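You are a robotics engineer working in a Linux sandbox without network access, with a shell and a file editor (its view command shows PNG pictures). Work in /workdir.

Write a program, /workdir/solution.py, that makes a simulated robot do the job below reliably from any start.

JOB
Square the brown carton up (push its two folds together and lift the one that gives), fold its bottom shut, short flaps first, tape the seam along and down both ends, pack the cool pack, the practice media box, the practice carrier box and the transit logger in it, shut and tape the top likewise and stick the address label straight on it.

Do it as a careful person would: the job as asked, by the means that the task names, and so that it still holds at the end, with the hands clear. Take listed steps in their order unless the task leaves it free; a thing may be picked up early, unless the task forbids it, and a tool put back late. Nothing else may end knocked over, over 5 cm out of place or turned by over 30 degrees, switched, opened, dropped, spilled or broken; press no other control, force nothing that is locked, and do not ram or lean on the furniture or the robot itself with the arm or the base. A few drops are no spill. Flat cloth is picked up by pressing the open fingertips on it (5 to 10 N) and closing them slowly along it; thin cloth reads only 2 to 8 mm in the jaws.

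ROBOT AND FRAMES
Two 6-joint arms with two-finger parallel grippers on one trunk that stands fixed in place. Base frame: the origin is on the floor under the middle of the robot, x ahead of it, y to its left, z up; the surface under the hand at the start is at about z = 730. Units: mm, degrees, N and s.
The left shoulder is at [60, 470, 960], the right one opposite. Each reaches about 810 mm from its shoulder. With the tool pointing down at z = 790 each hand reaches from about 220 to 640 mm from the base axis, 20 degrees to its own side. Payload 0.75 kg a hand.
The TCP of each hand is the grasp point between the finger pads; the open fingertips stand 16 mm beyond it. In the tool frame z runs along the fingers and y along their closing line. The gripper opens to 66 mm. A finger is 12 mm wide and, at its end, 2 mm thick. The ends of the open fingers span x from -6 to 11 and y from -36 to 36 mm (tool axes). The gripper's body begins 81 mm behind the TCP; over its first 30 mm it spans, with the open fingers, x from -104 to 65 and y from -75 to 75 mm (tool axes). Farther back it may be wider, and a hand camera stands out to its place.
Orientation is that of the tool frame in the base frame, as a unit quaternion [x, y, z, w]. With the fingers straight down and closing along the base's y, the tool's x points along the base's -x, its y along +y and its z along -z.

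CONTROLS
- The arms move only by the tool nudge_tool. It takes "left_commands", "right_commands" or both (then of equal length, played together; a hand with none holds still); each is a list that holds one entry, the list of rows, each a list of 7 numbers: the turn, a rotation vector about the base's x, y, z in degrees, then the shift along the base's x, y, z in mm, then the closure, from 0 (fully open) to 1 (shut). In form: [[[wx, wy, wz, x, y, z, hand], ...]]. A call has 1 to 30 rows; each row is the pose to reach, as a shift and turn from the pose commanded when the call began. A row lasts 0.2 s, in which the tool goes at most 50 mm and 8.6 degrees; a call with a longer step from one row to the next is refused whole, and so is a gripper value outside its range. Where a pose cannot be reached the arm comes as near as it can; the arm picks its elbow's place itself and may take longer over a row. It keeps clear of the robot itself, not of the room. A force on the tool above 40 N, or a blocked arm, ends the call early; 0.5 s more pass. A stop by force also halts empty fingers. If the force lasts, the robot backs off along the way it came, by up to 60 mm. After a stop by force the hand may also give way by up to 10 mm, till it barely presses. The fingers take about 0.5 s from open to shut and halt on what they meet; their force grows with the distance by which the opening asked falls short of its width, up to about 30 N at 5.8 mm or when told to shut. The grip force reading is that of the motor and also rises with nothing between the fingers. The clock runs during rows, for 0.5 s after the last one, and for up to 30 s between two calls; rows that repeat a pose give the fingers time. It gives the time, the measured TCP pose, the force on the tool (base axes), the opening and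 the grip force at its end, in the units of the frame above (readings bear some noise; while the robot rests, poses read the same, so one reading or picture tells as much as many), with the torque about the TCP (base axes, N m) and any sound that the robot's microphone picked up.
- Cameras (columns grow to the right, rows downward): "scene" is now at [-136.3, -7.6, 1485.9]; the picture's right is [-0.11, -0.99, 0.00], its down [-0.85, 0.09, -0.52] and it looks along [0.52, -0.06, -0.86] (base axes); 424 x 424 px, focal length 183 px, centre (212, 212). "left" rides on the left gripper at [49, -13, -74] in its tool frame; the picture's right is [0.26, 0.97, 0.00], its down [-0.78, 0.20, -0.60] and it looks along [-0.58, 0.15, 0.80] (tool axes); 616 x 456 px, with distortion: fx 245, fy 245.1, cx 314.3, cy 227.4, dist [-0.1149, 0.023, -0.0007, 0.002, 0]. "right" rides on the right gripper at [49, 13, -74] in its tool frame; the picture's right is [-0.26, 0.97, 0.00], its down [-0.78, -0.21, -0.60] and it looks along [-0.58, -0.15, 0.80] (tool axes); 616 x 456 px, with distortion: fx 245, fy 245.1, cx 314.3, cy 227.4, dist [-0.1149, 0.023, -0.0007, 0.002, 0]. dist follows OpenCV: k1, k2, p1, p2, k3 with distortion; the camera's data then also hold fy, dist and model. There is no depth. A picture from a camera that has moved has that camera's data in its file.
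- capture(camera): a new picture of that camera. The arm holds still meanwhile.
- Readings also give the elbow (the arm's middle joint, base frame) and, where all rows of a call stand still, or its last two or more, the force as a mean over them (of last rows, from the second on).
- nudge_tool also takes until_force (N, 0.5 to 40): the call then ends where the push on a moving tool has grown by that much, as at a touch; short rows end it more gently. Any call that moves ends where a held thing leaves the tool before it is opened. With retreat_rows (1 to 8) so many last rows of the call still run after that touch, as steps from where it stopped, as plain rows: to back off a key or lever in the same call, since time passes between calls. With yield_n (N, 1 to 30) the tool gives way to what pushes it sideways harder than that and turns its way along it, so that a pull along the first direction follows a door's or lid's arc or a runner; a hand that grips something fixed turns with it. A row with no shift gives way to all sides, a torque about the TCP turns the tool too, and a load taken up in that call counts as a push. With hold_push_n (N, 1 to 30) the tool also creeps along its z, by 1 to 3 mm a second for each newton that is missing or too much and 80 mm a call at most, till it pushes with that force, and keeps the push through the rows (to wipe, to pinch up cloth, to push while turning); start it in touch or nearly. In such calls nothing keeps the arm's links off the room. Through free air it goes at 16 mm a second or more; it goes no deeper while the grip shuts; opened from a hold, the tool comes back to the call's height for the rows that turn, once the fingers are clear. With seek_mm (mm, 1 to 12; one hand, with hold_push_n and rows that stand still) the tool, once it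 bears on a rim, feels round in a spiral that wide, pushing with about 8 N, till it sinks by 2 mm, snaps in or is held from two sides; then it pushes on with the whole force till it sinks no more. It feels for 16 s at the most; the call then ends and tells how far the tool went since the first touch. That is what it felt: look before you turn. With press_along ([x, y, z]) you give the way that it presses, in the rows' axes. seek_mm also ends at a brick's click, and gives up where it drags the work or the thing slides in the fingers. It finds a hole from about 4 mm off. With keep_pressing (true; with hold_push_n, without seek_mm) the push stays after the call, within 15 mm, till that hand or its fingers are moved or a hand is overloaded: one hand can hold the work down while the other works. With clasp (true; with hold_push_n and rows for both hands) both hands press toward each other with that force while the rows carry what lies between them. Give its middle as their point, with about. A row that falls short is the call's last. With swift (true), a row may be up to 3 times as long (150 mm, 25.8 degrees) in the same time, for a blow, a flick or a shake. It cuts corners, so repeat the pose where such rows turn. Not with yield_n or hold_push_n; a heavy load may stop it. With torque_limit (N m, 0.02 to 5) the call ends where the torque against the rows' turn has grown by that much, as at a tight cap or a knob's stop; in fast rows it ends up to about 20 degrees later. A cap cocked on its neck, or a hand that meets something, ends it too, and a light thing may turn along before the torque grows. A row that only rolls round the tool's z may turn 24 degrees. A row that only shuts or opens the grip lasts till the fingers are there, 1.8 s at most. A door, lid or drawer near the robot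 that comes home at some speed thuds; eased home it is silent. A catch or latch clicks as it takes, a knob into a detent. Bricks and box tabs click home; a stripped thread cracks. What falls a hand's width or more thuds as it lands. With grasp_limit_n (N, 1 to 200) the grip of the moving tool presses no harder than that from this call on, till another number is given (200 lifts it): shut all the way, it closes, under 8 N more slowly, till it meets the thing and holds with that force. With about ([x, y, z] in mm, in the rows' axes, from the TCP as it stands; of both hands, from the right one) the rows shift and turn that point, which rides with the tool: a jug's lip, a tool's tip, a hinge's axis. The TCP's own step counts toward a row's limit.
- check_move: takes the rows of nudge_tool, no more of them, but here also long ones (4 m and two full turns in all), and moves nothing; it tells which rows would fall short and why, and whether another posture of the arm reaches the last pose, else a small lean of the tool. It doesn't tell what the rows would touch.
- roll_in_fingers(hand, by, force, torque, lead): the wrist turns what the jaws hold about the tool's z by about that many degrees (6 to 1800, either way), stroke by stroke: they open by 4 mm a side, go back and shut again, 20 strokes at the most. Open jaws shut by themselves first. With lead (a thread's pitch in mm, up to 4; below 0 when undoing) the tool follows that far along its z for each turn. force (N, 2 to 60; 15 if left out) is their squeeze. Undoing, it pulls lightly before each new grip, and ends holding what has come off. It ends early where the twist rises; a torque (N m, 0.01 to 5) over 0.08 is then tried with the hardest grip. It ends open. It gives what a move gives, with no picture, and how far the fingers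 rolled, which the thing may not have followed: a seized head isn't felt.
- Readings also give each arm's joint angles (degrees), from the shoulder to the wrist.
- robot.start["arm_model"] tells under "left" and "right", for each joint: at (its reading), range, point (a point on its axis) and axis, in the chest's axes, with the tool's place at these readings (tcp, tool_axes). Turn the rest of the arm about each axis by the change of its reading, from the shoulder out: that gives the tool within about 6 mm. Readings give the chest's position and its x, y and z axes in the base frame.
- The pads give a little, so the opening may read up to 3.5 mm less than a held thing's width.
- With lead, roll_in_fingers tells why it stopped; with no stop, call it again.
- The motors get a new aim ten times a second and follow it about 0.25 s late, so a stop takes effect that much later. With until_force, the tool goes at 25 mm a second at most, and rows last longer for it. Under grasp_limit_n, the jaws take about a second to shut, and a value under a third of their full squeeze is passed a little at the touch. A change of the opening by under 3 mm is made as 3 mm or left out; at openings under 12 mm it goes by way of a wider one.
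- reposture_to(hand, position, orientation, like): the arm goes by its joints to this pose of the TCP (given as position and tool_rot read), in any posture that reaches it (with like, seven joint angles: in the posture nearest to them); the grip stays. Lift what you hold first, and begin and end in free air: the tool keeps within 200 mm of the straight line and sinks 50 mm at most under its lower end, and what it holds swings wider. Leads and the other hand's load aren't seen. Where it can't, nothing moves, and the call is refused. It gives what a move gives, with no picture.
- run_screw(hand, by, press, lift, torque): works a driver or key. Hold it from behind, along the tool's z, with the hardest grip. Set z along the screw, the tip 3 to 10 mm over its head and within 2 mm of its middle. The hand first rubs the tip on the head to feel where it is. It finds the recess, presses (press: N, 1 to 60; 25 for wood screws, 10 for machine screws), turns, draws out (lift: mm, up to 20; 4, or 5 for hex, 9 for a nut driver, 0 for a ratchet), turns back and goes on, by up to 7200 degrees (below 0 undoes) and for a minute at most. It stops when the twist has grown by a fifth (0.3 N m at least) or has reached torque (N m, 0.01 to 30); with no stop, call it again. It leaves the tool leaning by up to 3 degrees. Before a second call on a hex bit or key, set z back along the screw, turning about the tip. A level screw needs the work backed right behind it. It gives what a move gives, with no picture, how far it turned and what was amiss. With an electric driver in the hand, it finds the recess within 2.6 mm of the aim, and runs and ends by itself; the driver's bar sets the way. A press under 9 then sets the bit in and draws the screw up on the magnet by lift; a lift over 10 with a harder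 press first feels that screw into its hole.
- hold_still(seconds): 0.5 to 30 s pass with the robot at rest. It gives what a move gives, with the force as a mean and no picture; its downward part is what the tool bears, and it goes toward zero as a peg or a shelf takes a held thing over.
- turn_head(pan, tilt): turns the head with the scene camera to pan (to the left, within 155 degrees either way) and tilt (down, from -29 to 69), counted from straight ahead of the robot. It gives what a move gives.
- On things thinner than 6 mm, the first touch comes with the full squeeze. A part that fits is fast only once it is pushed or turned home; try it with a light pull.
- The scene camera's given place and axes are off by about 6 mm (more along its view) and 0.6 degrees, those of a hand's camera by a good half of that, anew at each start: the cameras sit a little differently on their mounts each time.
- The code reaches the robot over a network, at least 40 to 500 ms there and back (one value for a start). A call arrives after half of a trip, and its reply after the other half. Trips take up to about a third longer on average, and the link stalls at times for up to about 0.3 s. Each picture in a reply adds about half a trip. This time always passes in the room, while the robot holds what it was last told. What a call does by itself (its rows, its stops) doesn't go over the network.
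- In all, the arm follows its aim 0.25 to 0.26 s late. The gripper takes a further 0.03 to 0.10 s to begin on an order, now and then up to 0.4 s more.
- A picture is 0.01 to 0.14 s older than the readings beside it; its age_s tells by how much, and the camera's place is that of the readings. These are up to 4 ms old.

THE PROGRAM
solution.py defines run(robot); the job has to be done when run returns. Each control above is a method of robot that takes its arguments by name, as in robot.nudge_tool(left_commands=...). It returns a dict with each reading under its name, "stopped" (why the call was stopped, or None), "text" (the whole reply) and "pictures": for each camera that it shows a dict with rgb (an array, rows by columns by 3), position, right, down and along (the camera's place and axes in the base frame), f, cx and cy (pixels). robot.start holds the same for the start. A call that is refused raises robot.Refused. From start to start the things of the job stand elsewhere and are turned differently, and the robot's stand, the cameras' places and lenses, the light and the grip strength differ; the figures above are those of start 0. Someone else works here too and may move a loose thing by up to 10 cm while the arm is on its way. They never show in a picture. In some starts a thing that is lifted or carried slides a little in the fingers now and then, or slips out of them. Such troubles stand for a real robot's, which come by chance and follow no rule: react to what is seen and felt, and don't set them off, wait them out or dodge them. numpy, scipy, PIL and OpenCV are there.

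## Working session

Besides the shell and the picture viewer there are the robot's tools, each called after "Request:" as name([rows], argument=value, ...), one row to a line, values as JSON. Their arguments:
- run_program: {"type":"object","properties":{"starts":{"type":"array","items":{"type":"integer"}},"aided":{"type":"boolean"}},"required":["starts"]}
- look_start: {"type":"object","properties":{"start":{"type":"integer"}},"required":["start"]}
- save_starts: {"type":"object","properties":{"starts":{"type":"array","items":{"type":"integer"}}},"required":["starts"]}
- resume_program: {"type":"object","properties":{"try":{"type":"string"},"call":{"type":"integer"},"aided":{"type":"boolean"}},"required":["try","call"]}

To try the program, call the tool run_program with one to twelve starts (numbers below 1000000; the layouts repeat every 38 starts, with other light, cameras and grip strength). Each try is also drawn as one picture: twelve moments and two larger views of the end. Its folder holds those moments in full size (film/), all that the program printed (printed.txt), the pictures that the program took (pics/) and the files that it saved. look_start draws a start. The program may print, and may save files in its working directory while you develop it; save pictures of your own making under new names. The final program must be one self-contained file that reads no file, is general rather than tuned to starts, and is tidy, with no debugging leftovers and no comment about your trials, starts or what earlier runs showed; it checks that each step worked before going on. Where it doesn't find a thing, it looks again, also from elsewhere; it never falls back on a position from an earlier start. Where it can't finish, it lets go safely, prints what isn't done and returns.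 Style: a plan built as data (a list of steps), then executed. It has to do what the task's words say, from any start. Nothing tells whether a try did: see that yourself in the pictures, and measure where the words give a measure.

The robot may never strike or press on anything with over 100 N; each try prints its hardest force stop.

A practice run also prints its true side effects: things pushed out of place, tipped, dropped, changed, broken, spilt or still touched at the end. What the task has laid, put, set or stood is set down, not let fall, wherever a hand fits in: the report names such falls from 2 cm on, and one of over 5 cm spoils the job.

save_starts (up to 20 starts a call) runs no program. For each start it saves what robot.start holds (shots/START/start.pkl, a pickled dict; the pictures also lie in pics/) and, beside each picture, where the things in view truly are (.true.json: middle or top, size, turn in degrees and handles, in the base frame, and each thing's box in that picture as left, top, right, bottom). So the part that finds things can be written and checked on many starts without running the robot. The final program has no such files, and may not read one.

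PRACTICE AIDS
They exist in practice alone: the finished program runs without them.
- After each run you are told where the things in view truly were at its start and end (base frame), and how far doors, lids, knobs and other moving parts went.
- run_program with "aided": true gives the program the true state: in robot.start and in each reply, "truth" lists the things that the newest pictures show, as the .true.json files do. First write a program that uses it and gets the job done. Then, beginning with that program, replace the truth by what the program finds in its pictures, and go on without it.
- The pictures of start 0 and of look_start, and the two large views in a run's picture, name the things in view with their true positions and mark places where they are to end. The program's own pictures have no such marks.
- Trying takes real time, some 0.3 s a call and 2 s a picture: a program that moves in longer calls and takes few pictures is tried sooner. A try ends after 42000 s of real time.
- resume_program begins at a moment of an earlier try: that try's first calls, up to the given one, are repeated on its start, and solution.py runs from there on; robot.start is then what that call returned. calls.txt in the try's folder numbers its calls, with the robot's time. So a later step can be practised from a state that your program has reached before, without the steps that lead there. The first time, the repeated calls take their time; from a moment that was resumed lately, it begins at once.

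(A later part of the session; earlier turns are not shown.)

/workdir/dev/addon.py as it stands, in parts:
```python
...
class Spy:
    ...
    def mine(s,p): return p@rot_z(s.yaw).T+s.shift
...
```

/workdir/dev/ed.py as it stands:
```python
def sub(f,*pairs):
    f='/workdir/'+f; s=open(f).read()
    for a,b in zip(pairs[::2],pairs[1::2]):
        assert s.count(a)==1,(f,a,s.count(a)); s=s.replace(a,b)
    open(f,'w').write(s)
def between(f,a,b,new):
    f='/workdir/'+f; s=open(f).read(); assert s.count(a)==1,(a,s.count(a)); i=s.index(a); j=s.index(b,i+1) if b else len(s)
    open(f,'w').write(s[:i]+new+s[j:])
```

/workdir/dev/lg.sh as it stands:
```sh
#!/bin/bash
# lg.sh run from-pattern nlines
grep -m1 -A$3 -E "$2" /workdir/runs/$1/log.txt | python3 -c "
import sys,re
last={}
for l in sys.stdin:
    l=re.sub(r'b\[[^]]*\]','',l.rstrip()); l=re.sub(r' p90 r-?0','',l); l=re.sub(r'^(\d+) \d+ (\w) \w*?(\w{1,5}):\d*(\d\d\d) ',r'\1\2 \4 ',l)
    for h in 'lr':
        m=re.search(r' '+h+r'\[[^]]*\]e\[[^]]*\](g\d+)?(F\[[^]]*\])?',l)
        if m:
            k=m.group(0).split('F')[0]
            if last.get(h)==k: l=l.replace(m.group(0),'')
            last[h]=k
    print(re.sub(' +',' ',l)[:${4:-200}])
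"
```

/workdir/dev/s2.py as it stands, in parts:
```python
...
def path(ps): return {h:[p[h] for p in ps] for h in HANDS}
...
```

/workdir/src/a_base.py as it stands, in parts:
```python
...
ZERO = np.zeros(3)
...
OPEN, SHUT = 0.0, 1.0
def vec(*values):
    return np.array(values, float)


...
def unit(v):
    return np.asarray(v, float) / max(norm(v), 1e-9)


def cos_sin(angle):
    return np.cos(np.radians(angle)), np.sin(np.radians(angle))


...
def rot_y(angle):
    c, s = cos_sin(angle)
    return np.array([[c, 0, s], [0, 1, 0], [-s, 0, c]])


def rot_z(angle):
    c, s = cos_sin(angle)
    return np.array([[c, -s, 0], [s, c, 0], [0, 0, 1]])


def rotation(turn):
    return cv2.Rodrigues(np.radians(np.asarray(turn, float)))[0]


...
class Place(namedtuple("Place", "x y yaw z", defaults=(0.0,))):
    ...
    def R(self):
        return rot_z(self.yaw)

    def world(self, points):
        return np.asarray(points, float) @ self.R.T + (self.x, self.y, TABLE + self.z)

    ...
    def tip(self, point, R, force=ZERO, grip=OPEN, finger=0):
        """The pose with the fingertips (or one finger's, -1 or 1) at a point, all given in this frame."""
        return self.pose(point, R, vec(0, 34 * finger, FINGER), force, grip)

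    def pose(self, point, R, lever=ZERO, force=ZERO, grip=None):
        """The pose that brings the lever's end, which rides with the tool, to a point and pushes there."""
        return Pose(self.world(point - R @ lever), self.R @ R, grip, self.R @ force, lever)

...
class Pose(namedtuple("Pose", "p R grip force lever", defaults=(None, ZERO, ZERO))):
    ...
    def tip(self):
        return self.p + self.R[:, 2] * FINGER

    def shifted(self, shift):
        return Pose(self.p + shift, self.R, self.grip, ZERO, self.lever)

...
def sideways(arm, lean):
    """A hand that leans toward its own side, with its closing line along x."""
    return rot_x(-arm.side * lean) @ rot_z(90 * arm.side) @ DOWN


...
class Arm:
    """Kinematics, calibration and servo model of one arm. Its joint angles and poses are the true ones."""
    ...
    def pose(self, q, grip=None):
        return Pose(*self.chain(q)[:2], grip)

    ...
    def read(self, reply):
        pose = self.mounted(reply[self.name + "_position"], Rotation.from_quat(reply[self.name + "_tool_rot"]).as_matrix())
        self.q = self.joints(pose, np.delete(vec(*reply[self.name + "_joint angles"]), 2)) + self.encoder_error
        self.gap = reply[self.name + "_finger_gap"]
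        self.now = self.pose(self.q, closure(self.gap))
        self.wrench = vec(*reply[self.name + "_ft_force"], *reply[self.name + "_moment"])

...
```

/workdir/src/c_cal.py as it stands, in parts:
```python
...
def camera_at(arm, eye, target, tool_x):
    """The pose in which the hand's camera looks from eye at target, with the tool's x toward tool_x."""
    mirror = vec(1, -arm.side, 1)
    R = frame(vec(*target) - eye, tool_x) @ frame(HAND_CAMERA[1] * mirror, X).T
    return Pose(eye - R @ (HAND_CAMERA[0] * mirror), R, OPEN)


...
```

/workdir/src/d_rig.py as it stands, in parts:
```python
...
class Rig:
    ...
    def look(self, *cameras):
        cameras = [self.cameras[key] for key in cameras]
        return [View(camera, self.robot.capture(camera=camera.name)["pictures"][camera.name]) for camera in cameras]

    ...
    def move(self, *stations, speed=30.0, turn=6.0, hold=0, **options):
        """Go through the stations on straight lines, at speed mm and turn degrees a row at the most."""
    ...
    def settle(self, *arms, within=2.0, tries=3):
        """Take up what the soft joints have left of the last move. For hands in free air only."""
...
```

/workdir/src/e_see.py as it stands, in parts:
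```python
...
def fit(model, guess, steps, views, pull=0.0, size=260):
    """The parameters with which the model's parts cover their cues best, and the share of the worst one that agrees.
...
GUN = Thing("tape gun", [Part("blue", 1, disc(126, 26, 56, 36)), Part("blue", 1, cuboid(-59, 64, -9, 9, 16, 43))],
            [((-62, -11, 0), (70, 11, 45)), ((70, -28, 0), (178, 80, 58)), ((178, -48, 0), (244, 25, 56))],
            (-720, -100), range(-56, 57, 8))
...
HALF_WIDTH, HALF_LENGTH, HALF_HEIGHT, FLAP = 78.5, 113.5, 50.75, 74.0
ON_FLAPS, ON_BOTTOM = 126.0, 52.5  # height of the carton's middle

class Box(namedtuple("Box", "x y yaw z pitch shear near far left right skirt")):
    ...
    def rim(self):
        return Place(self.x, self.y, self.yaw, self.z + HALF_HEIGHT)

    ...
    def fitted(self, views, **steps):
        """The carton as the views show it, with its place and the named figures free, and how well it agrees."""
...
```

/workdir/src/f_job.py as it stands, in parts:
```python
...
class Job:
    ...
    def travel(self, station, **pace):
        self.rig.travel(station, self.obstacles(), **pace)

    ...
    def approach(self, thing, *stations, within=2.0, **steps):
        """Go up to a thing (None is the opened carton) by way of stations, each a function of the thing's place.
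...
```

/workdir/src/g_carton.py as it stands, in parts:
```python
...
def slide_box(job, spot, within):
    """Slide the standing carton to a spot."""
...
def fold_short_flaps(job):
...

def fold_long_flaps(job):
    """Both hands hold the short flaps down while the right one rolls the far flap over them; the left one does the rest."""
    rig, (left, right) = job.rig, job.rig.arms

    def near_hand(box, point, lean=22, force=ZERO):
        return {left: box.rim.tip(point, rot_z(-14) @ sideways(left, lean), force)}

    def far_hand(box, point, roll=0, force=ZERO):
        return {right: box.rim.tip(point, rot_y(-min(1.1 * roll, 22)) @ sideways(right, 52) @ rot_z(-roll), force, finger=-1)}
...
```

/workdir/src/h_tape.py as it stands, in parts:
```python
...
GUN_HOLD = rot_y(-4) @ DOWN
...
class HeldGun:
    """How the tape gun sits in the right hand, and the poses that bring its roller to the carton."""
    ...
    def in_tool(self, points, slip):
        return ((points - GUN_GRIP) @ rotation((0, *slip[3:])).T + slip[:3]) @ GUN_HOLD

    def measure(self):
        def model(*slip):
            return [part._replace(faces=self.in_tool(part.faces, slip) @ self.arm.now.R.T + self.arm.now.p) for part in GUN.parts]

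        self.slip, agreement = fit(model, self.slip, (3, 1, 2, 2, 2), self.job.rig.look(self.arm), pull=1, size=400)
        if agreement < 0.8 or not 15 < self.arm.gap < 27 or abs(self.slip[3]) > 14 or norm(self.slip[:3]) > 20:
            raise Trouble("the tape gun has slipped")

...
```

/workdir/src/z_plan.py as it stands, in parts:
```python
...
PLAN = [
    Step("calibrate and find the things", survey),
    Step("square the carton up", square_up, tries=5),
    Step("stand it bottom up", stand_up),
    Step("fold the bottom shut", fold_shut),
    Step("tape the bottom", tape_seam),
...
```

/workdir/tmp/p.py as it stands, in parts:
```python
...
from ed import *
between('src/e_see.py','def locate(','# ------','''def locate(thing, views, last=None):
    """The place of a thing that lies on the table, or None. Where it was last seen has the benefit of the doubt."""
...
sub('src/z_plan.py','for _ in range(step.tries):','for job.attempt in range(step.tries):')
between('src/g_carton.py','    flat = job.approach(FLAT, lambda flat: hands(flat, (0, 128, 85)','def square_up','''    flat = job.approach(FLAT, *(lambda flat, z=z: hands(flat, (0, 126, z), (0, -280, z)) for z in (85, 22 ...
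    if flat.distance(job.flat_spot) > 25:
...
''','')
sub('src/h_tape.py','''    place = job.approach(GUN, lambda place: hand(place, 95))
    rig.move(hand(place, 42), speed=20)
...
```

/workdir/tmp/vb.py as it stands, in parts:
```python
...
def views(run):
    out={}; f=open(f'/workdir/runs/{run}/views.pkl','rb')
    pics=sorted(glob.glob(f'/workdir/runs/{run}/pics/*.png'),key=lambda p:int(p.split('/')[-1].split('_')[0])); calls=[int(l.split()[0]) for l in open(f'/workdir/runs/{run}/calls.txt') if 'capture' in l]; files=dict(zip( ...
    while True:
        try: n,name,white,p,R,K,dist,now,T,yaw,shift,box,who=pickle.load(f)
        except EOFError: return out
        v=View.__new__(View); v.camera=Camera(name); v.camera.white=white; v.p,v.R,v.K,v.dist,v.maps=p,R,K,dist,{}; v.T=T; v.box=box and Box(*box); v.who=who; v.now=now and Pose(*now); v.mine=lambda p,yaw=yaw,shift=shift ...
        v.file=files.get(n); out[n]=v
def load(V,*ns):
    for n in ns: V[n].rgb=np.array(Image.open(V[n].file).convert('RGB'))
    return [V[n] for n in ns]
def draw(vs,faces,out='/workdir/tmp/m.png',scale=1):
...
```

```bash
cd /workdir && for r in 050 062 063 064; do echo "-- $r"; grep -E "^(down|20|40|57|over|level|more|loose|out|flat|     )" runs/${r}_start3/printed.txt | cut -c1-170 | sed 's/u=\[[^]]*\]//' | head -22; done
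```

```text
-- 050
down O=[389.8 -34.2 856.3] yaw=7.3  roll=0 th=88.9 lb=107 rb=110 
     [-108   88  -11] [-40  86  -9] [ 88 -88 -14] [ 20 -86 -11] [-2.  6. 21.] [ 1. -1. 19.]
20 O=[390.8 -34.  856.3] yaw=7.2  roll=-0 th=88.9 bb=14 lb=108 rb=97 
     [-108   87  -11] [-40  86  -9] [ 77 -76  30] [ 19 -84  -4] [ 1.  1. 20.] [ 4. -1. 27.]
40 O=[391.5 -33.8 856.3] yaw=7.5  roll=-0 th=88.8 bb=32 lb=108 rb=96 
     [-108   88  -11] [-40  87  -8] [ 60 -61  43] [ 16 -82  -4] [ 0. -0. 19.] [-1. -1. 27.]
57 O=[392.6 -33.5 856.3] yaw=7.6  roll=-0 th=88.5 bb=48 lb=108 rb=98 
     [-108   88  -12] [-40  87  -9] [ 37 -49  48] [ 14 -82  -7] [ 1.  0. 18.] [-0. -2. 26.]
over O=[391.5 -32.5 856.2] yaw=8.5  roll=-0 th=87.9 bb=49 lb=85 rb=98 bt=1 
     [-101   24   60] [-33  23  60] [ 35 -49  48] [ 13 -82  -7] [ 2. -3.  1.] [ 1. -0. 23.]
     [-44  22  50] [24 28 50] [ 25 -45  48] [ 10 -81  -8] [-8. -0.  5.] [ 2.  2. 22.]
     [-34  26  32] [33 32 33] [ 25 -45  48] [ 10 -82  -8] [ 2. -3. 16.] [ 2.  1. 22.]
out O=[402.5 -32.5 856.2] yaw=3.3  roll=0 th=92.4 bb=58 fb=56 lb=88 rb=88 bt=2 
     [-33  26  29] [35 32 30] [  39 -156  151] [  23 -192   95] [ 2. -2. 14.] [ 0.  1. -4.]
flat O=[381.2 -30.  855. ] yaw=2.8  roll=0 th=92.4 bb=90 fb=86 lb=90 rb=90 ft=13 
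     [-34  30   1] [34 34 -1] [  62 -160  151] [  46 -196   96] [-3.  1. 22.] [ 0.  1. -4.]
-- 062
down O=[ 365.  -107.   856.3] yaw=13.5  roll=-0 th=85.4 bt=1 [363.1   5.3 863.5] [ 408.3 -220.7  854.8] [-8. 19. 16.] [ -1. -10.   9.] 
down O=[ 354.5 -100.4  856.3] yaw=17.0  roll=0 th=87.4 lb=109 rb=110 
     [-106   99  -13] [-41  82 -12] [ 88 -87 -14] [ 20 -86 -11] [ 1. -0. 13.] [ 1.  1. 14.]
20 O=[ 354.5 -100.   856.2] yaw=16.9  roll=-0 th=87.4 bb=14 lb=109 rb=97 
     [-106   98  -13] [-40  81 -12] [ 77 -75  31] [ 19 -85  -4] [ 2. -3. 11.] [ 2. -0. 21.]
40 O=[ 355.5 -100.   856.2] yaw=16.9  roll=0 th=87.4 bb=29 lb=109 rb=96 
     [-106   99  -13] [-41  82 -12] [ 61 -62  43] [ 17 -84  -4] [ 4. -4. 12.] [-0. -0. 22.]
57 O=[356.5 -99.2 856.3] yaw=17.0  roll=0 th=87.4 bb=44 lb=109 rb=96 
     [-106   99  -13] [-40  81 -12] [ 42 -53  49] [ 17 -85  -6] [ 3. -2. 11.] [ 1.  0. 21.]
over O=[357.  -99.5 856.2] yaw=17.3  roll=-0 th=87.4 bb=45 lb=86 rb=96 bt=1 
     [-101   34   59] [-35  17  59] [ 40 -52  49] [ 16 -85  -6] [ 5. -8.  1.] [-2.  2. 20.]
     [-35  30  45] [32 21 45] [ 33 -49  49] [ 14 -84  -6] [-12.   7.  -1.] [ 1.  3. 17.]
     [-22  34  28] [45 26 29] [ 33 -49  48] [ 14 -84  -7] [ 4. -6. 14.] [ 0.  2. 19.]
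out O=[ 371.6 -143.   875.7] yaw=14.3  roll=-12 th=92.3 bb=50 fb=67 lb=88 rb=89 
     [-17  80  28] [50 68 29] [  46 -113  157] [  29 -148  102] [-2.  1. 11.] [ 1.  0. -5.]
flat O=[ 389.3 -134.7  877. ] yaw=17.6  roll=-13 th=89.5 bb=90 fb=87 lb=89 rb=89 bt=11 
     [-14  80   7] [52 63  8] [  20 -118  158] [   1 -152  102] [-6.  4. 18.] [ 1.  1. -4.]
over roller [  -5.3 -153.2   45. ] hd 4 f [4. 1. 2.] 0.0 None 
down roller [ -12.2 -153.1   21.2] hd 3 f [-0. -1.  3.] 0.0 None 
down roller [ 456.  -413.9  889.1] slip [ 242.6 -120.   -33.1] f [-1. -0.  4.] m [-0.12, 0.14, -0.05] gap 0.0  []
-- 063
over O=[ 375.6 -131.1  876.2] yaw=23.8  roll=13 th=92.5 bb=59 fb=-59 lb=88 rb=112 bt=10 [ 228.6 -121.7  975.2] [ 429.  -188.3  920. ] [-20.  11.  17.
out O=[ 402.3 -156.7  883.5] yaw=21.3  roll=11 th=87.4 bb=25 fb=-22 lb=78 rb=88 ft=2 [ 225.7 -112.7  884.4] [ 476.4 -288.4 1051.6] [-0.  0.  3.] [ 2.
over O=[ 401.4 -158.6  883.5] yaw=20.8  roll=11 th=87.4 bb=25 fb=-21 lb=78 rb=88 [ 225.5 -112.7  884.2] [ 513.5 -178.1  969.3] [0. 0. 2.] [-0.  0. -3
-- 064
over O=[354.5 -97.5 856.3] yaw=18.0  roll=-0 th=87.4 bb=45 lb=93 rb=96 [ 250.1 -111.   966.4] [ 402.  -154.3  927.9] [-0.  1. -0.] [ 1.  2. 18.] 
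out O=[ 427.5 -213.7  934.5] yaw=6.0  roll=-15 th=91.1 bb=22 fb=8 lb=85 rb=79 [286.1 -92.  873.7] [ 440.3 -261.6 1036.5] [-0. -1.  2.] [ 0.  0. -4.] 
over O=[ 520.1 -213.   856.3] yaw=26.7  roll=-0 th=91.0 bb=21 fb=8 lb=85 rb=79 [286.1 -92.  873.7] [ 531.  -264.1  970.1] [ 0. -1.  2.] [10.  3.  1.]
```

```bash
cd /workdir && cat dev/ed.py src/mk.py && grep -n -A14 "^def camera_at" src/c_cal.py && cat tmp/vb.py && cat dev/dry.py | head -60 && dev/lg.sh 088_start3 "t take_gun" 16 220 && dev/lg.sh 088_start14 "t take_gun" 14 220
```

```text
def sub(f,*pairs):
    f='/workdir/'+f; s=open(f).read()
    for a,b in zip(pairs[::2],pairs[1::2]):
        assert s.count(a)==1,(f,a,s.count(a)); s=s.replace(a,b)
    open(f,'w').write(s)
def between(f,a,b,new):
    f='/workdir/'+f; s=open(f).read(); assert s.count(a)==1,(a,s.count(a)); i=s.index(a); j=s.index(b,i+1) if b else len(s)
    open(f,'w').write(s[:i]+new+s[j:])
"""mk.py final | mk.py dev [LAST=n] [TRIES=n] [WATCH=a,b] [CK=runs/NNN_startS/ckI.pkl] [FIRST=name] [EXTRA=file]"""
import sys,glob,base64,zlib,pickle
s=''.join(open(f).read() for f in sorted(glob.glob('/workdir/src/[a-z]_*.py')))
if sys.argv[1]=='dev':
    o=dict(a.split('=') for a in sys.argv[2:]); st=None
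    if 'CK' in o: raw=open(o['CK'],'rb').read(); st=base64.b64encode(zlib.compress(raw)); print('resume',pickle.loads(raw)[:2])
    s+=open('/workdir/dev/addon.py').read()+f"LAST={o.get('LAST',99)}; TRIES={o.get('TRIES',9)}; WATCH={o.get('WATCH','').split(',')}; FIRST={o.get('FIRST')!r}; STATE={st!r}\n"
    if 'EXTRA' in o: s+=open(o['EXTRA']).read()
compile(s,'s','exec'); open('/workdir/solution.py','w').write(s)
8:def camera_at(arm, eye, target, tool_x):
9-    """The pose in which the hand's camera looks from eye at target, with the tool's x toward tool_x."""
10-    mirror = vec(1, -arm.side, 1)
11-    R = frame(vec(*target) - eye, tool_x) @ frame(HAND_CAMERA[1] * mirror, X).T
12-    return Pose(eye - R @ (HAND_CAMERA[0] * mirror), R, OPEN)
13-
14-
15-class Camera:
16-    """What calibration has found out about a camera."""
17-
18-    def __init__(self, name, arm=None):
19-        self.name, self.arm = name, arm
20-        self.mount_error = np.zeros(6)
21-        self.white = None
22-
import glob,pickle,sys
from PIL import Image
for f in sorted(glob.glob('/workdir/src/[a-z]_*.py')): exec(compile(open(f).read(),f,'exec'))
np.set_printoptions(precision=1,suppress=True,linewidth=200)
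def I(v): return '['+' '.join('%d'%round(x) for x in np.ravel(v))+']'
def views(run):
    out={}; f=open(f'/workdir/runs/{run}/views.pkl','rb')
    pics=sorted(glob.glob(f'/workdir/runs/{run}/pics/*.png'),key=lambda p:int(p.split('/')[-1].split('_')[0])); calls=[int(l.split()[0]) for l in open(f'/workdir/runs/{run}/calls.txt') if 'capture' in l]; files=dict(zip(calls[::-1],pics[::-1]))
    while True:
        try: n,name,white,p,R,K,dist,now,T,yaw,shift,box,who=pickle.load(f)
        except EOFError: return out
        v=View.__new__(View); v.camera=Camera(name); v.camera.white=white; v.p,v.R,v.K,v.dist,v.maps=p,R,K,dist,{}; v.T=T; v.box=box and Box(*box); v.who=who; v.now=now and Pose(*now); v.mine=lambda p,yaw=yaw,shift=shift:np.asarray(p,float)@rot_z(yaw).T+shift
        v.file=files.get(n); out[n]=v
def load(V,*ns):
    for n in ns: V[n].rgb=np.array(Image.open(V[n].file).convert('RGB'))
    return [V[n] for n in ns]
def draw(vs,faces,out='/workdir/tmp/m.png',scale=1):
    ims=[]
    for v in vs:
        im=v.rgb.copy()
        for F,col in zip(faces,[(255,0,0),(0,255,0),(0,0,255)]):
            for face in outline(F,8): cv2.polylines(im,[(v.project(face)*16).astype(np.int32)],True,col,1,cv2.LINE_AA,4)
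        if v.camera.name!='scene': im=im[::-1,::-1]
        ims.append(np.pad(im,((0,456-len(im)),(0,0),(0,0))))
    Image.fromarray(cv2.resize(np.hstack(ims),None,fx=scale,fy=scale,interpolation=cv2.INTER_AREA)).save(out)
import glob,sys,inspect,json,collections
for f in sorted(glob.glob('/workdir/src/[a-z]_*.py')): exec(compile(open(f).read().replace('lifted)[1] < 14','lifted)[1] < -13'),f,'exec'))
np.set_printoptions(precision=1,suppress=True,linewidth=200)
def layout(s):
    T={}
    for f in sorted(glob.glob(f'/workdir/shots/{s}/pics/*.true.json')):
        for t in json.load(open(f))['things']: T.setdefault(t['name'],t)
    P=lambda n,d=0:Place(*T[n]['centre'][:2],T[n]['yaw']+d); g=T.get('blue tape gun',dict(handles=[[395,-366]],yaw=5)); t=T['brown carton inside']
    out={i:P(i.name) for i in ITEMS}; out[GUN]=Place(*g['handles'][0][:2],g['yaw']); out[LABEL]=P('address label',90)
    out[FLAT]=Place(*Place(*t['top'][:2],t['yaw']+90).world((45,0,0))[:2],t['yaw']+90); return out
class Dry(Rig):
    def __init__(s):
        s.left,s.right=s.arms=Arm('left'),Arm('right'); s.heard='rip '*30+'snap'
        for a in s.arms:
            a.q=a.joints(camera_at(a,*np.array(LOOKOUTS[a.name][0]),Y*a.side)); a.now=a.pose(a.q,0); a.start_afresh(0); a.aim=a.q; a.gap=66
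    def play(s,track,**k):
        st=[f for f in inspect.stack(0)[1:] if '/src/' in f.filename and f.filename[13]>'e' and f.function not in('travel','approach','park','<lambda>')][0]; line=f'{st.function}:{st.lineno}'
        CLOCK[0]+=len(track)*.2+.9
        for row in track:
            pts={a:a.surface(a.pose(a.q,a.now.grip)) for a in s.arms}
            for a,(aim,(q,pose)) in row.items():
                def note(k,v,lim):
                    if v<lim: e=W[line,a.name[0],k]; e[START]=min(e.get(START,999),round(v))
                note('margin',min(a.margin(q),a.margin(aim)),3); note('step',-abs(q-a.q).max(),-16); note('q5',q[4],10)
                a.q=q; a.now=a.pose(q,pose.grip); P=pts[a]=a.surface(a.now); n=len(hand_points(0)); body=P[60:n]
                note('plate',STAND_PLATE.gap(P[:n]),24); note('table',TABLE_TOP.gap(body),10); note('leaflet',LEAFLET_ZONE.gap(P),0)
                for t,p in JOB.places.items():
                    if t is not FLAT and not (pose.grip==1 and st.function in('pick','take_gun') and not len(a.carried)): note(t.name.split()[-2],min(b.gap(P) for b in t.blocks(p)),3)
                if JOB.box and st.function not in('stand_up','turn_over','slide_box','square_up','fold_short_flaps','fold_long_flaps') or JOB.box and 'travel' in [f.function for f in inspect.stack(0)[1:3]]:
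                    F=JOB.box.faces(); g=np.linspace(0,1,14)[:,None,None]; E=np.concatenate([(F[:,0]*(1-g)+F[:,1]*g)*(1-h)+(F[:,3]*(1-g)+F[:,2]*g)*h for h in np.linspace(0,1,7)]).reshape(-1,3)
                    from scipy.spatial import cKDTree
                    note('box',cKDTree(JOB.box.middle.world(E)).query(P if 'travel' in [f.function for f in inspect.stack(0)[1:3]] else body)[0].min(),7)
            note('hands',np.linalg.norm(pts[s.left][::3,None]-pts[s.right][:n:3],axis=2).min(),28)
cmd=Arm.command
Arm.command=lambda s,q,pose:(cmd(s,q,pose)[0],(q,pose))
Job.find=lambda s,t,*a,**k:s.places[t]
def see(s,**k):
    if inspect.stack(0)[1].function=='spread_flaps': s.box=s.box._replace(near=-15,far=-15)
    return s.box
Job.see_box=see
HeldGun.measure=check_hold=lambda *a:None
Rig=lambda robot:Dry()
W=collections.defaultdict(dict)
try: exec(open('/workdir/dev/dry_more.py').read())
except FileNotFoundError: pass
for START in eval(sys.argv[1]):
    JOB=job=Job(None); job.places=layout(START); CLOCK=[0]; choose_spots(job)
    try:
        for step in eval('PLAN['+(sys.argv[2] if len(sys.argv)>2 else '1:')+']'): step.action(job,*step.arguments)
    except Trouble as t: print(START,step.name,t)
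    print(START,round(CLOCK[0]),end='; ')
print()
for k,v in W.items(): print(*k,' '.join('%d:%d'%e for e in sorted(v.items(),key=lambda e:e[1])[:4]),'n%d'%len(v))
259t 402 l[378 -49 171]e[1 3 -8] r[400 -419 106]e[0 0 -2]g38
 find tape gun [356 -426 9] T[351 -428 9 29 0]
262m 402 r[403 -418 54]e[1 0 -1]g38
 find tape gun [353 -427 10] T[351 -428 9 29 0]
266s 402 r[402 -418 56]e[0 0 1]g38
267m 402 r[400 -417 15]e[1 2 2]g38
 find tape gun [351 -427 10] T[351 -428 9 29 0]
270s 402 r[400 -418 12]e[0 1 -1]g38
271m 406 r[400 -418 12]e[0 1 -1]g22
 gun [-3. -0.3 1.2 1.1 -0.7] [-3 -3 -2] T[-2 -2 1 0 -1]
273m 413 r[402 -419 76]e[3 0 2]g22 roller[139 -328 -87]
274m 414 r[400 -419 214]e[1 -1 1]g22 roller[137 -331 52]
276t 443 l[-19 66 -6]e[1 3 -8] r[15 -240 223]e[-2 -2 5]g22 roller[2 -191 45]
!! the tape gun has slipped
278m 509 l[-19 65 -5]e[0 -1 1] r[13 -242 228]e[-2 -2 6]g22 roller[20 -191 49]
279m 510 l[-18 76 22]e[0 1 -3] r[-12 -243 238]e[-2 -3 6]g22 roller[-6 -192 59]
280m 511 l[-15 102 77]e[0 2 -2] r[-15 -267 236]e[-2 -1 4]g22 roller[-9 -215 57]
239t 402 l[380 -46 172]e[3 4 -6] r[400 -443 107]e[2 1 -1]g38
 find tape gun [353 -452 10] T[349 -454 10 29 0]
242m 402 r[400 -444 55]e[1 0 0]g38
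 find tape gun [353 -453 10] T[349 -454 10 29 0]
244s 402
245m 402 r[400 -444 13]e[0 1 0]g38
 find tape gun [351 -453 11] T[349 -454 10 29 0]
247s 402
248m 406 r[399 -444 12]e[0 1 -1]g22
 gun [ 0. -0.2 1.8 1.5 -0.5] [0 -2 -3] T[-4 -1 1 0 -1]
250m 413 r[403 -445 75]e[4 0 2]g22 roller[146 -355 -88]
251m 414 r[401 -447 215]e[2 -2 2]g22 roller[144 -357 53]
253t 443 l[-19 67 -4]e[3 3 -6] r[17 -239 225]e[-1 0 4]g22 roller[3 -189 44]
 gun [ 0. 0.5 4. 4.5 -1.5] [-1 -4 -10] T[-2 1 -1 -1 -1]
 box [414 -125 -8 126] s-2 [90 90 90 90] 0.98 T[409 -112 8 126] s1 bb22 lb98 rb79
```

```bash
cd /workdir && cat > tmp/g1.py <<'E'
exec(open('/workdir/tmp/vb.py').read())
out=[]
for run in ('088_start3','088_start14'):
    V=views(run)
    for n,v in V.items():
        if v.who[0]=='measure':
            load(V,n); g=HeldGun.__new__(HeldGun)
            def model(*slip): return [p._replace(faces=g.in_tool(p.faces,slip)@v.now.R.T+v.now.p) for p in GUN.parts]
            s,a=fit(model,np.zeros(5),(3,1,2,2,2),[v],pull=1,size=400)
            t=v.T.get('blue tape gun'); T=None
            if t:
                o,c=(GUN_HOLD@v.now.R.T@(v.mine(vec(*p))-v.now.p) for p in (t['handles'][0],t['centre'])); w=np.degrees(np.cross(unit((93,17.5,0)),unit(c-o))); T=vec(*(o+rotation(w)@vec(46,0,0)),*w[1:])
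            print(run,n,s,round(a,2),T)
            draw([v],[model(*s)[0].faces,model(*s)[1].faces]); out.append(np.array(Image.open('tmp/m.png')))
Image.fromarray(np.vstack([np.hstack(out[:2]),np.hstack(out[-2:])])).save('tmp/m.png')
E
python3 tmp/g1.py
```

```text
088_start3 272 [-3.  -0.3  1.2  1.1 -0.7] 0.91 [-2.1 -1.6  1.   0.4 -1.2]
088_start3 277 [ 1.   0.6  1.9  6.6 -0.6] 0.81 [-0.9  0.8  0.9  3.8 -0.1]
088_start3 366 [-0.2  0.1  1.   2.1 -1. ] 0.92 [-1.7 -1.3  0.4  0.2 -1.1]
088_start3 371 [ 6.2  0.5 -0.1  6.1  0. ] 0.83 [-1.   0.5  0.1  2.4  0.1]
088_start3 385 [1.5 0.5 2.5 6.1 0. ] 0.84 [0.4 0.6 0.8 2.1 1. ]
088_start3 410 [-6.   2.7  3.6 -9.5  2.5] 0.95 [ -0.9   1.2   0.8 -10.6   3.7]
088_start14 249 [ 0.  -0.2  1.8  1.5 -0.5] 0.86 [-3.7 -0.9  0.7  0.3 -0.6]
088_start14 254 [ 1.1  0.   2.5  2.  -0.5] 0.8 [-2.5  0.9 -1.  -0.9 -0.6]
088_start14 267 [0.8 0.5 4.5 7.  0. ] 0.4 [-0.2 -0.3 -1.3  3.8  0.6]
088_start14 382 [-3.  -0.8  1.5  2.  -1. ] 0.87 [-6.3 -1.  -0.2  0.2 -1.1]
088_start14 387 [ 2.6  3.5 13.  21.   5. ] 0.0 [ 6.9  0.9  0.6 27.2  1.2]
```

View /workdir/tmp/m.png

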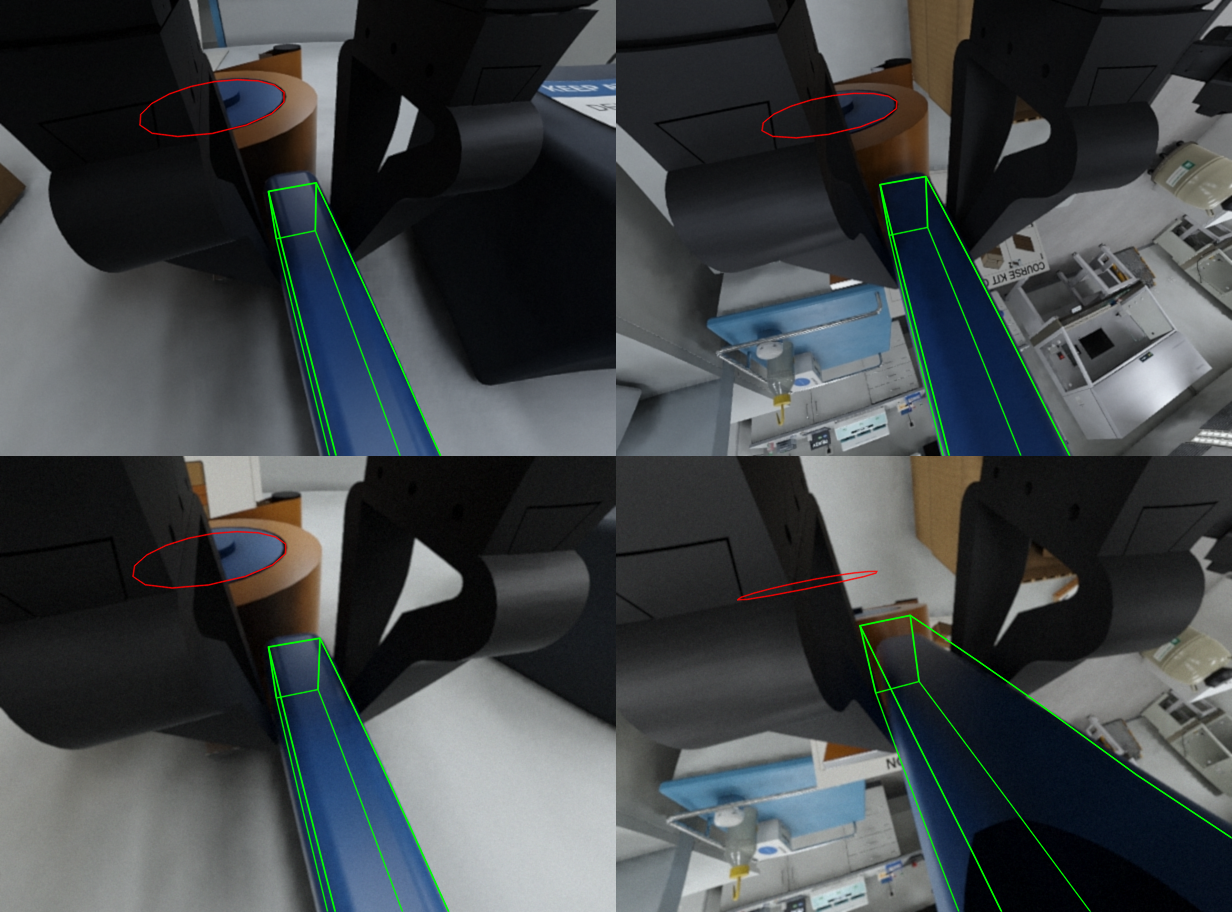

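```bash
cd /workdir
cat > tmp/e.py <<'E'
import sys; sys.path.insert(0,'/workdir/dev')
from ed import *
between('src/g_carton.py','def fold_long_flaps',None,'''def on_long_flap(box, side, angle, y, R, radius=56.0, off=0.0, press=0.0, finger=0):
    """Fingertips on the outside of the near (-1) or far (1) long flap, bending it to the angle, or off it."""
    c, s = cos_sin(angle)
    outward = vec(side * c, 0, s)
    point = vec(side * (77 - radius * s), y, radius * c) + outward * (3 + off)
    force = ZERO if off else -outward * min(45 + 2.9 * angle, 226) / radius - Z * press
    return box.rim.tip(point, R, force, OPEN if finger else SHUT, finger)


def inspect_flaps(job):
    """Look along the seam from both ends. The flaps are taken to be folded no farther than the pictures prove."""
    rig, lid = job.rig, job.box.lid
    job.travel({arm: camera_at(arm, lid.world((0, 270 * arm.side, 85)), lid.world((0, 60 * arm.side, 0)), Z) for arm in rig.arms})
    views = rig.look("scene", *rig.arms)
    box, _ = job.box._replace(**dict.fromkeys(FLAPS, 0)).fitted(views, x=0, y=0, yaw=0, **dict.fromkeys(FLAPS, 24))
    job.box, _ = box.fitted(views, **dict.fromkeys(FLAPS, 12))
    return job.box


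def fold_far_flap(job):
    """Both hands hold the short flaps down while the right one rolls the far flap over them; the left one creases it."""
    rig, (left, right) = job.rig, job.rig.arms

    def near_hand(box, point, lean=55, force=ZERO):
        return {left: box.rim.tip(point, rot_z(-14) @ sideways(left, lean), force)}

    def far_hand(box, point, roll=0, force=ZERO):
        return {right: box.rim.tip(point, rot_y(-min(1.1 * roll, 22)) @ sideways(right, 52) @ rot_z(-roll), force, finger=-1)}

    def astride(box, y, z):
        near, far = (55 * cos_sin(min(fold, 0))[1] for fold in (box.near, box.far))
        return {**near_hand(box, (near - 74, y, z + 5)), **far_hand(box, (34 - far, -y, z))}

    def crease(angle, radius=56, **contact):
        return {left: on_long_flap(box, 1, angle, 25, sideways(left, 12), radius, finger=1, **contact)}

    box = job.approach(None, lambda box: astride(box, 120, 110), near=8, far=8)
    rig.move(astride(box, 84, 50), speed=20)
    rig.move({**near_hand(box, (-74, 84, 26)), **far_hand(box, (25, -86, 22))}, speed=8)
    rig.settle(left, right, tries=2)
    rig.move({**near_hand(box, (-74, 84, -8), force=(0, 0, -10)), **far_hand(box, (25, -86, -8), 0, (0, 0, -11))}, speed=8)
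    rig.move(*(far_hand(box, (25, -86, -8), roll, (-roll / 30, 0, -11)) for roll in (20, 40, 57)), turn=4)
    rig.move(near_hand(box, (-70, 84, 90), 40), crease(45, off=35), speed=15)
    rig.move(crease(45, off=12), speed=12)
    rig.settle(left)
    rig.move(crease(45), crease(60), speed=6)
    rig.move(far_hand(box, (18, -88, 8), 57), far_hand(box, (5, -140, 16), 57), speed=6)
    rig.move({**crease(75, 54), **far_hand(box, (5, -155, 25), 57)}, crease(90, 52, press=4), speed=6)
    rig.move(crease(70, 54), crease(45, off=5), crease(30, off=50), speed=12)
    job.box = box._replace(far=47, left=88, right=88)


def fold_near_flap(job):
    """The left hand holds the far flap and with it the carton down, the right one folds."""
    rig, (left, right) = job.rig, job.rig.arms

    def hand(arm, box, angle, **contact):
        return {arm: on_long_flap(box, arm.side, angle, 40 * arm.side, sideways(arm, 28), **contact)}

    def hands(box, off):
        return {**hand(left, box, box.far, off=off), **hand(right, box, box.near, off=off + 8)}

    box = job.approach(None, lambda box: {arm: pose.shifted(Z * 40) for arm, pose in hands(box, 20).items()}, near=6, far=6)
    rig.move(hands(box, 12), speed=15)
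    rig.settle(left, right, tries=2)
    rig.move({**hand(left, box, box.far, off=1), **hand(right, box, box.near, off=4)}, speed=6)
    rig.move({**hand(left, box, 68), **hand(right, box, max(box.near, 12))}, hand(left, box, 90, radius=52, press=7), speed=6)
    rig.move(*(hand(right, box, angle, radius=60 - angle / 12) for angle in np.linspace(max(box.near, 12), 90, 6)), speed=7)
    rig.move(*({**hand(left, box, angle, off=off), **hand(right, box, angle, off=off)} for angle, off in ((70, 0), (45, 8), (30, 50))),
             speed=12)
    job.box = box._replace(near=47, far=47)


def fold_shut(job):
    slide_box(job, job.folding_spot, 30)
    fold_short_flaps(job)
    job.box = job.box._replace(left=50, right=50, shear=np.clip(job.box.shear, -2.4, 2.4))
    inspect_flaps(job)
    fold_far_flap(job)
    inspect_flaps(job)
    fold_near_flap(job)
    inspect_flaps(job)
''')
sub('src/e_see.py',"ON_FLAPS, ON_BOTTOM =",'FLAPS = "near", "far", "left", "right"\nON_FLAPS, ON_BOTTOM =')
sub('dev/dry.py',"'fold_long_flaps')","'fold_far_flap')","HeldGun.measure=","Dry.look=lambda s,*a:[]\nBox.fitted=lambda s,*a,**k:(JOB.box,1)\nHeldGun.measure=")
sub('src/h_tape.py','agreement < 0.8','agreement < 0.35')
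E
python3 tmp/e.py && python3 - <<'E'
import glob
for f in sorted(glob.glob('/workdir/src/[a-z]_*.py')): exec(open(f).read())
for n in ('left','right'): print(sideways(Arm(n),0).round(2))
E
python3 dev/dry.py "[3,8,14]" 1:4
```

```text
[[-0. -1.  0.]
 [-1.  0.  0.]
 [ 0.  0. -1.]]
[[-0.  1.  0.]
 [ 1.  0.  0.]
 [ 0.  0. -1.]]
3 187; 8 214; 14 214; 
fold_far_flap:286 l margin 3:-8 14:-8 n2
fold_far_flap:286 l step 3:-20 14:-18 n2
fold_far_flap:287 l margin 3:-8 14:-8 n2
fold_far_flap:288 l margin 3:-8 14:-8 n2
fold_far_flap:289 l margin 3:-8 14:-8 n2
fold_far_flap:292 l margin 3:-8 8:-8 14:-8 n3
inspect_flaps:256 l margin 3:-8 8:-8 14:-8 n3
fold_near_flap:311 r box 3:4 8:4 14:4 n3
```

```bash
cd /workdir && cat > tmp/e.py <<'E'
import sys; sys.path.insert(0,'/workdir/dev')
from ed import *
sub('src/g_carton.py','radius, finger=1,','radius, finger=-1,',
'camera_at(arm, lid.world((0, 270 * arm.side, 85)), lid.world((0, 60 * arm.side, 0)), Z)','lid.tip((0, 185 * arm.side, 42), sideways(arm, 82))',
'on_long_flap(box, arm.side, angle, 40 * arm.side, sideways(arm, 28), **contact)','on_long_flap(box, arm.side, angle, 30 * arm.side, sideways(arm, 28), **contact)')
E
python3 tmp/e.py; python3 dev/dry.py "[3,8,14]" 
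```

```text
3 752; 8 789; 14 774; 
fold_far_flap:292 l margin 3:-8 14:-8 n2
inspect_flaps:256 l margin 3:-8 14:-8 n2
turn_over:180 r tape 3:2 8:2 14:2 n3
turn_over:183 r tape 3:2 8:2 n2
spread_flaps:213 l box 3:7 8:7 14:7 n3
spread_flaps:213 r box 3:7 8:7 14:7 n3
set_down:177 l box 3:4 8:4 14:4 n3
set_down:180 l box 3:4 8:4 14:4 n3
slide_box:162 r tape 3:2 8:2 n2
slide_box:163 r tape 3:2 8:2 14:2 n3
```

```bash
cd /workdir && cat > tmp/e.py <<'E'
import sys; sys.path.insert(0,'/workdir/dev')
from ed import *
sub('src/g_carton.py','crease(45, off=5), crease(30, off=50), speed=12','crease(45, off=5), near_hand(box, (5, 45, 90), 25), speed=12')
E
python3 tmp/e.py; python3 dev/dry.py "[3]" 1:4; python3 src/mk.py dev LAST=4 TRIES=1 WATCH=fold_far_flap,fold_near_flap,tape_seam CK=runs/088_start3/ck3.pkl
```

```text
3 177; 
resume ('fold the bottom shut', 144)
```

Request:
resume_program(try="088_start3", call=144, aided=true)

```text
start 3: the program ran to its end; ended at 439 s after 157 calls; force stops 2, the hardest at 40 N; side effects: course gun is still touched; picture: runs/089_start3/film.png
truly, at the start (base frame, mm): brown carton middle [420.0, -15.0, 732.0], turned -90.0 degrees; cool pack middle [367.0, 174.0, 742.0], turned 162.0 degrees; brown carton inside top [375.0, -15.0, 808.0], turned -90.0 degrees; practice media box middle [363.0, 392.0, 749.0], turned -106.0 degrees; practice carrier box middle [549.0, 256.0, 743.0], turned -108.0 degrees; transit logger middle [432.0, 276.0, 739.0], turned 107.0 degrees; address label middle [375.0, -535.0, 806.0], turned -90.0 degrees; brown carton back bottom flap middle [331.0, -165.0, 741.0], turned to 0.0 degrees (shut 90.0, open 0.0); brown carton back wall middle [420.0, -165.0, 741.0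], turned to 178.0 degrees (shut 90.0, open 0.0); brown carton front bottom flap middle [331.0, -15.0, 732.0], turned to 0.0 degrees (shut 90.0, open 0.0); brown carton left bottom flap middle [335.0, 20.0, 738.0], turned to 0.0 degrees (shut 90.0, open 0.0); brown carton left wall middle [420.0, 20.0, 738.0], turned to 2.0 degrees (shut 90.0, open 0.0); brown carton back top flap middle [509.0, -165.0, 741.0], turned to 0.0 degrees (shut 90.0, open 0.0); brown carton front top flap middle [509.0, -15.0, 732.0], turned to 0.0 degrees (shut 90.0, open 0.0); brown carton left top flap middle [505.0, 20.0, 738.0], turned to 0.0 degrees (shut 90.0, open 0.0); blue tape gun middle [444.0, -391.0, 759.0], turned 10.0 degrees
truly, at the end (base frame, mm): brown carton middle [331.0, -155.0, 856.0], turned -70.0 degrees; cool pack middle [562.0, 278.0, 742.0], turned 46.0 degrees; brown carton inside top [403.0, -128.0, 901.0], turned -70.0 degrees; practice media box middle [363.0, 392.0, 749.0], turned -106.0 degrees; practice carrier box middle [504.0, 383.0, 743.0], turned 135.0 degrees; transit logger middle [432.0, 276.0, 739.0], turned 107.0 degrees; address label middle [375.0, -535.0, 806.0], turned -90.0 degrees; blue tape gun middle [326.0, 86.0, 933.0], turned -84.0 degrees; brown carton left bottom flap middle [377.0, -62.0, 903.0], turned to 90.0 degrees (shut 90.0, open 0.0); brown carton left wall middle [366.0, -26.0, 856.0], turned to 87.4 degrees (shut 90.0, open 0.0); brown carton back bottom flap middle [442.0, -121.0, 907.0], turned to 90.3 degrees (shut 90.0, open 0.0); brown carton back wall middle [477.0, -107.0, 856.0], turned to 92.6 degrees (shut 90.0, open 0.0); brown carton front bottom flap middle [367.0, -141.0, 907.0], turned to 90.2 degrees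 (shut 90.0, open 0.0); brown carton left top flap middle [366.0, -26.0, 772.0], turned to 0.0 degrees (shut 90.0, open 0.0); brown carton back top flap middle [477.0, -108.0, 768.0], turned to 0.5 degrees (shut 90.0, open 0.0); brown carton front top flap middle [331.0, -155.0, 768.0], turned to -0.1 degrees (shut 90.0, open 0.0)
truly, parts that move: brown carton back bottom flap turns from 90 (shut) to 0 (open) degrees: 0 at the start, 0 to 90.3 on the way, 90.3 at the end; brown carton back wall turns from 90 (shut) to 0 (open) degrees: 178 at the start, 46.6 to 178 on the way, 92.6 at the end; brown carton front bottom flap turns from 90 (shut) to 0 (open) degrees: 0 at the start, 0 to 90.2 on the way, 90.2 at the end; brown carton left bottom flap turns from 90 (shut) to 0 (open) degrees: 0 at the start, 0 to 108 on the way, 90 at the end; brown carton left wall turns from 90 (shut) to 0 (open) degrees: 2 at the start, 2 to 133.4 on the way, 87.4 at the end; brown carton back top flap turns from 90 (shut) to 0 (open) degrees: 0 at the start, 0 to 5.3 on the way, 0.5 at the end; brown carton front top flap turns from 90 (shut) to 0 (open) degrees: 0 at the start, -4.8 to 2.9 on the way, -0.1 at the end; brown carton left top flap turns from 90 (shut) to 0 (open) degrees: 0 at the start, 0 to 0 on the way, 0 at the end
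tape the bottom: stopped in row 2 (right hand): the force on the tool passed its limit at 40 N
letting go: stopped in row 4 (right hand): the force on the tool passed its limit at 40 N
GAVE UP at 4
```

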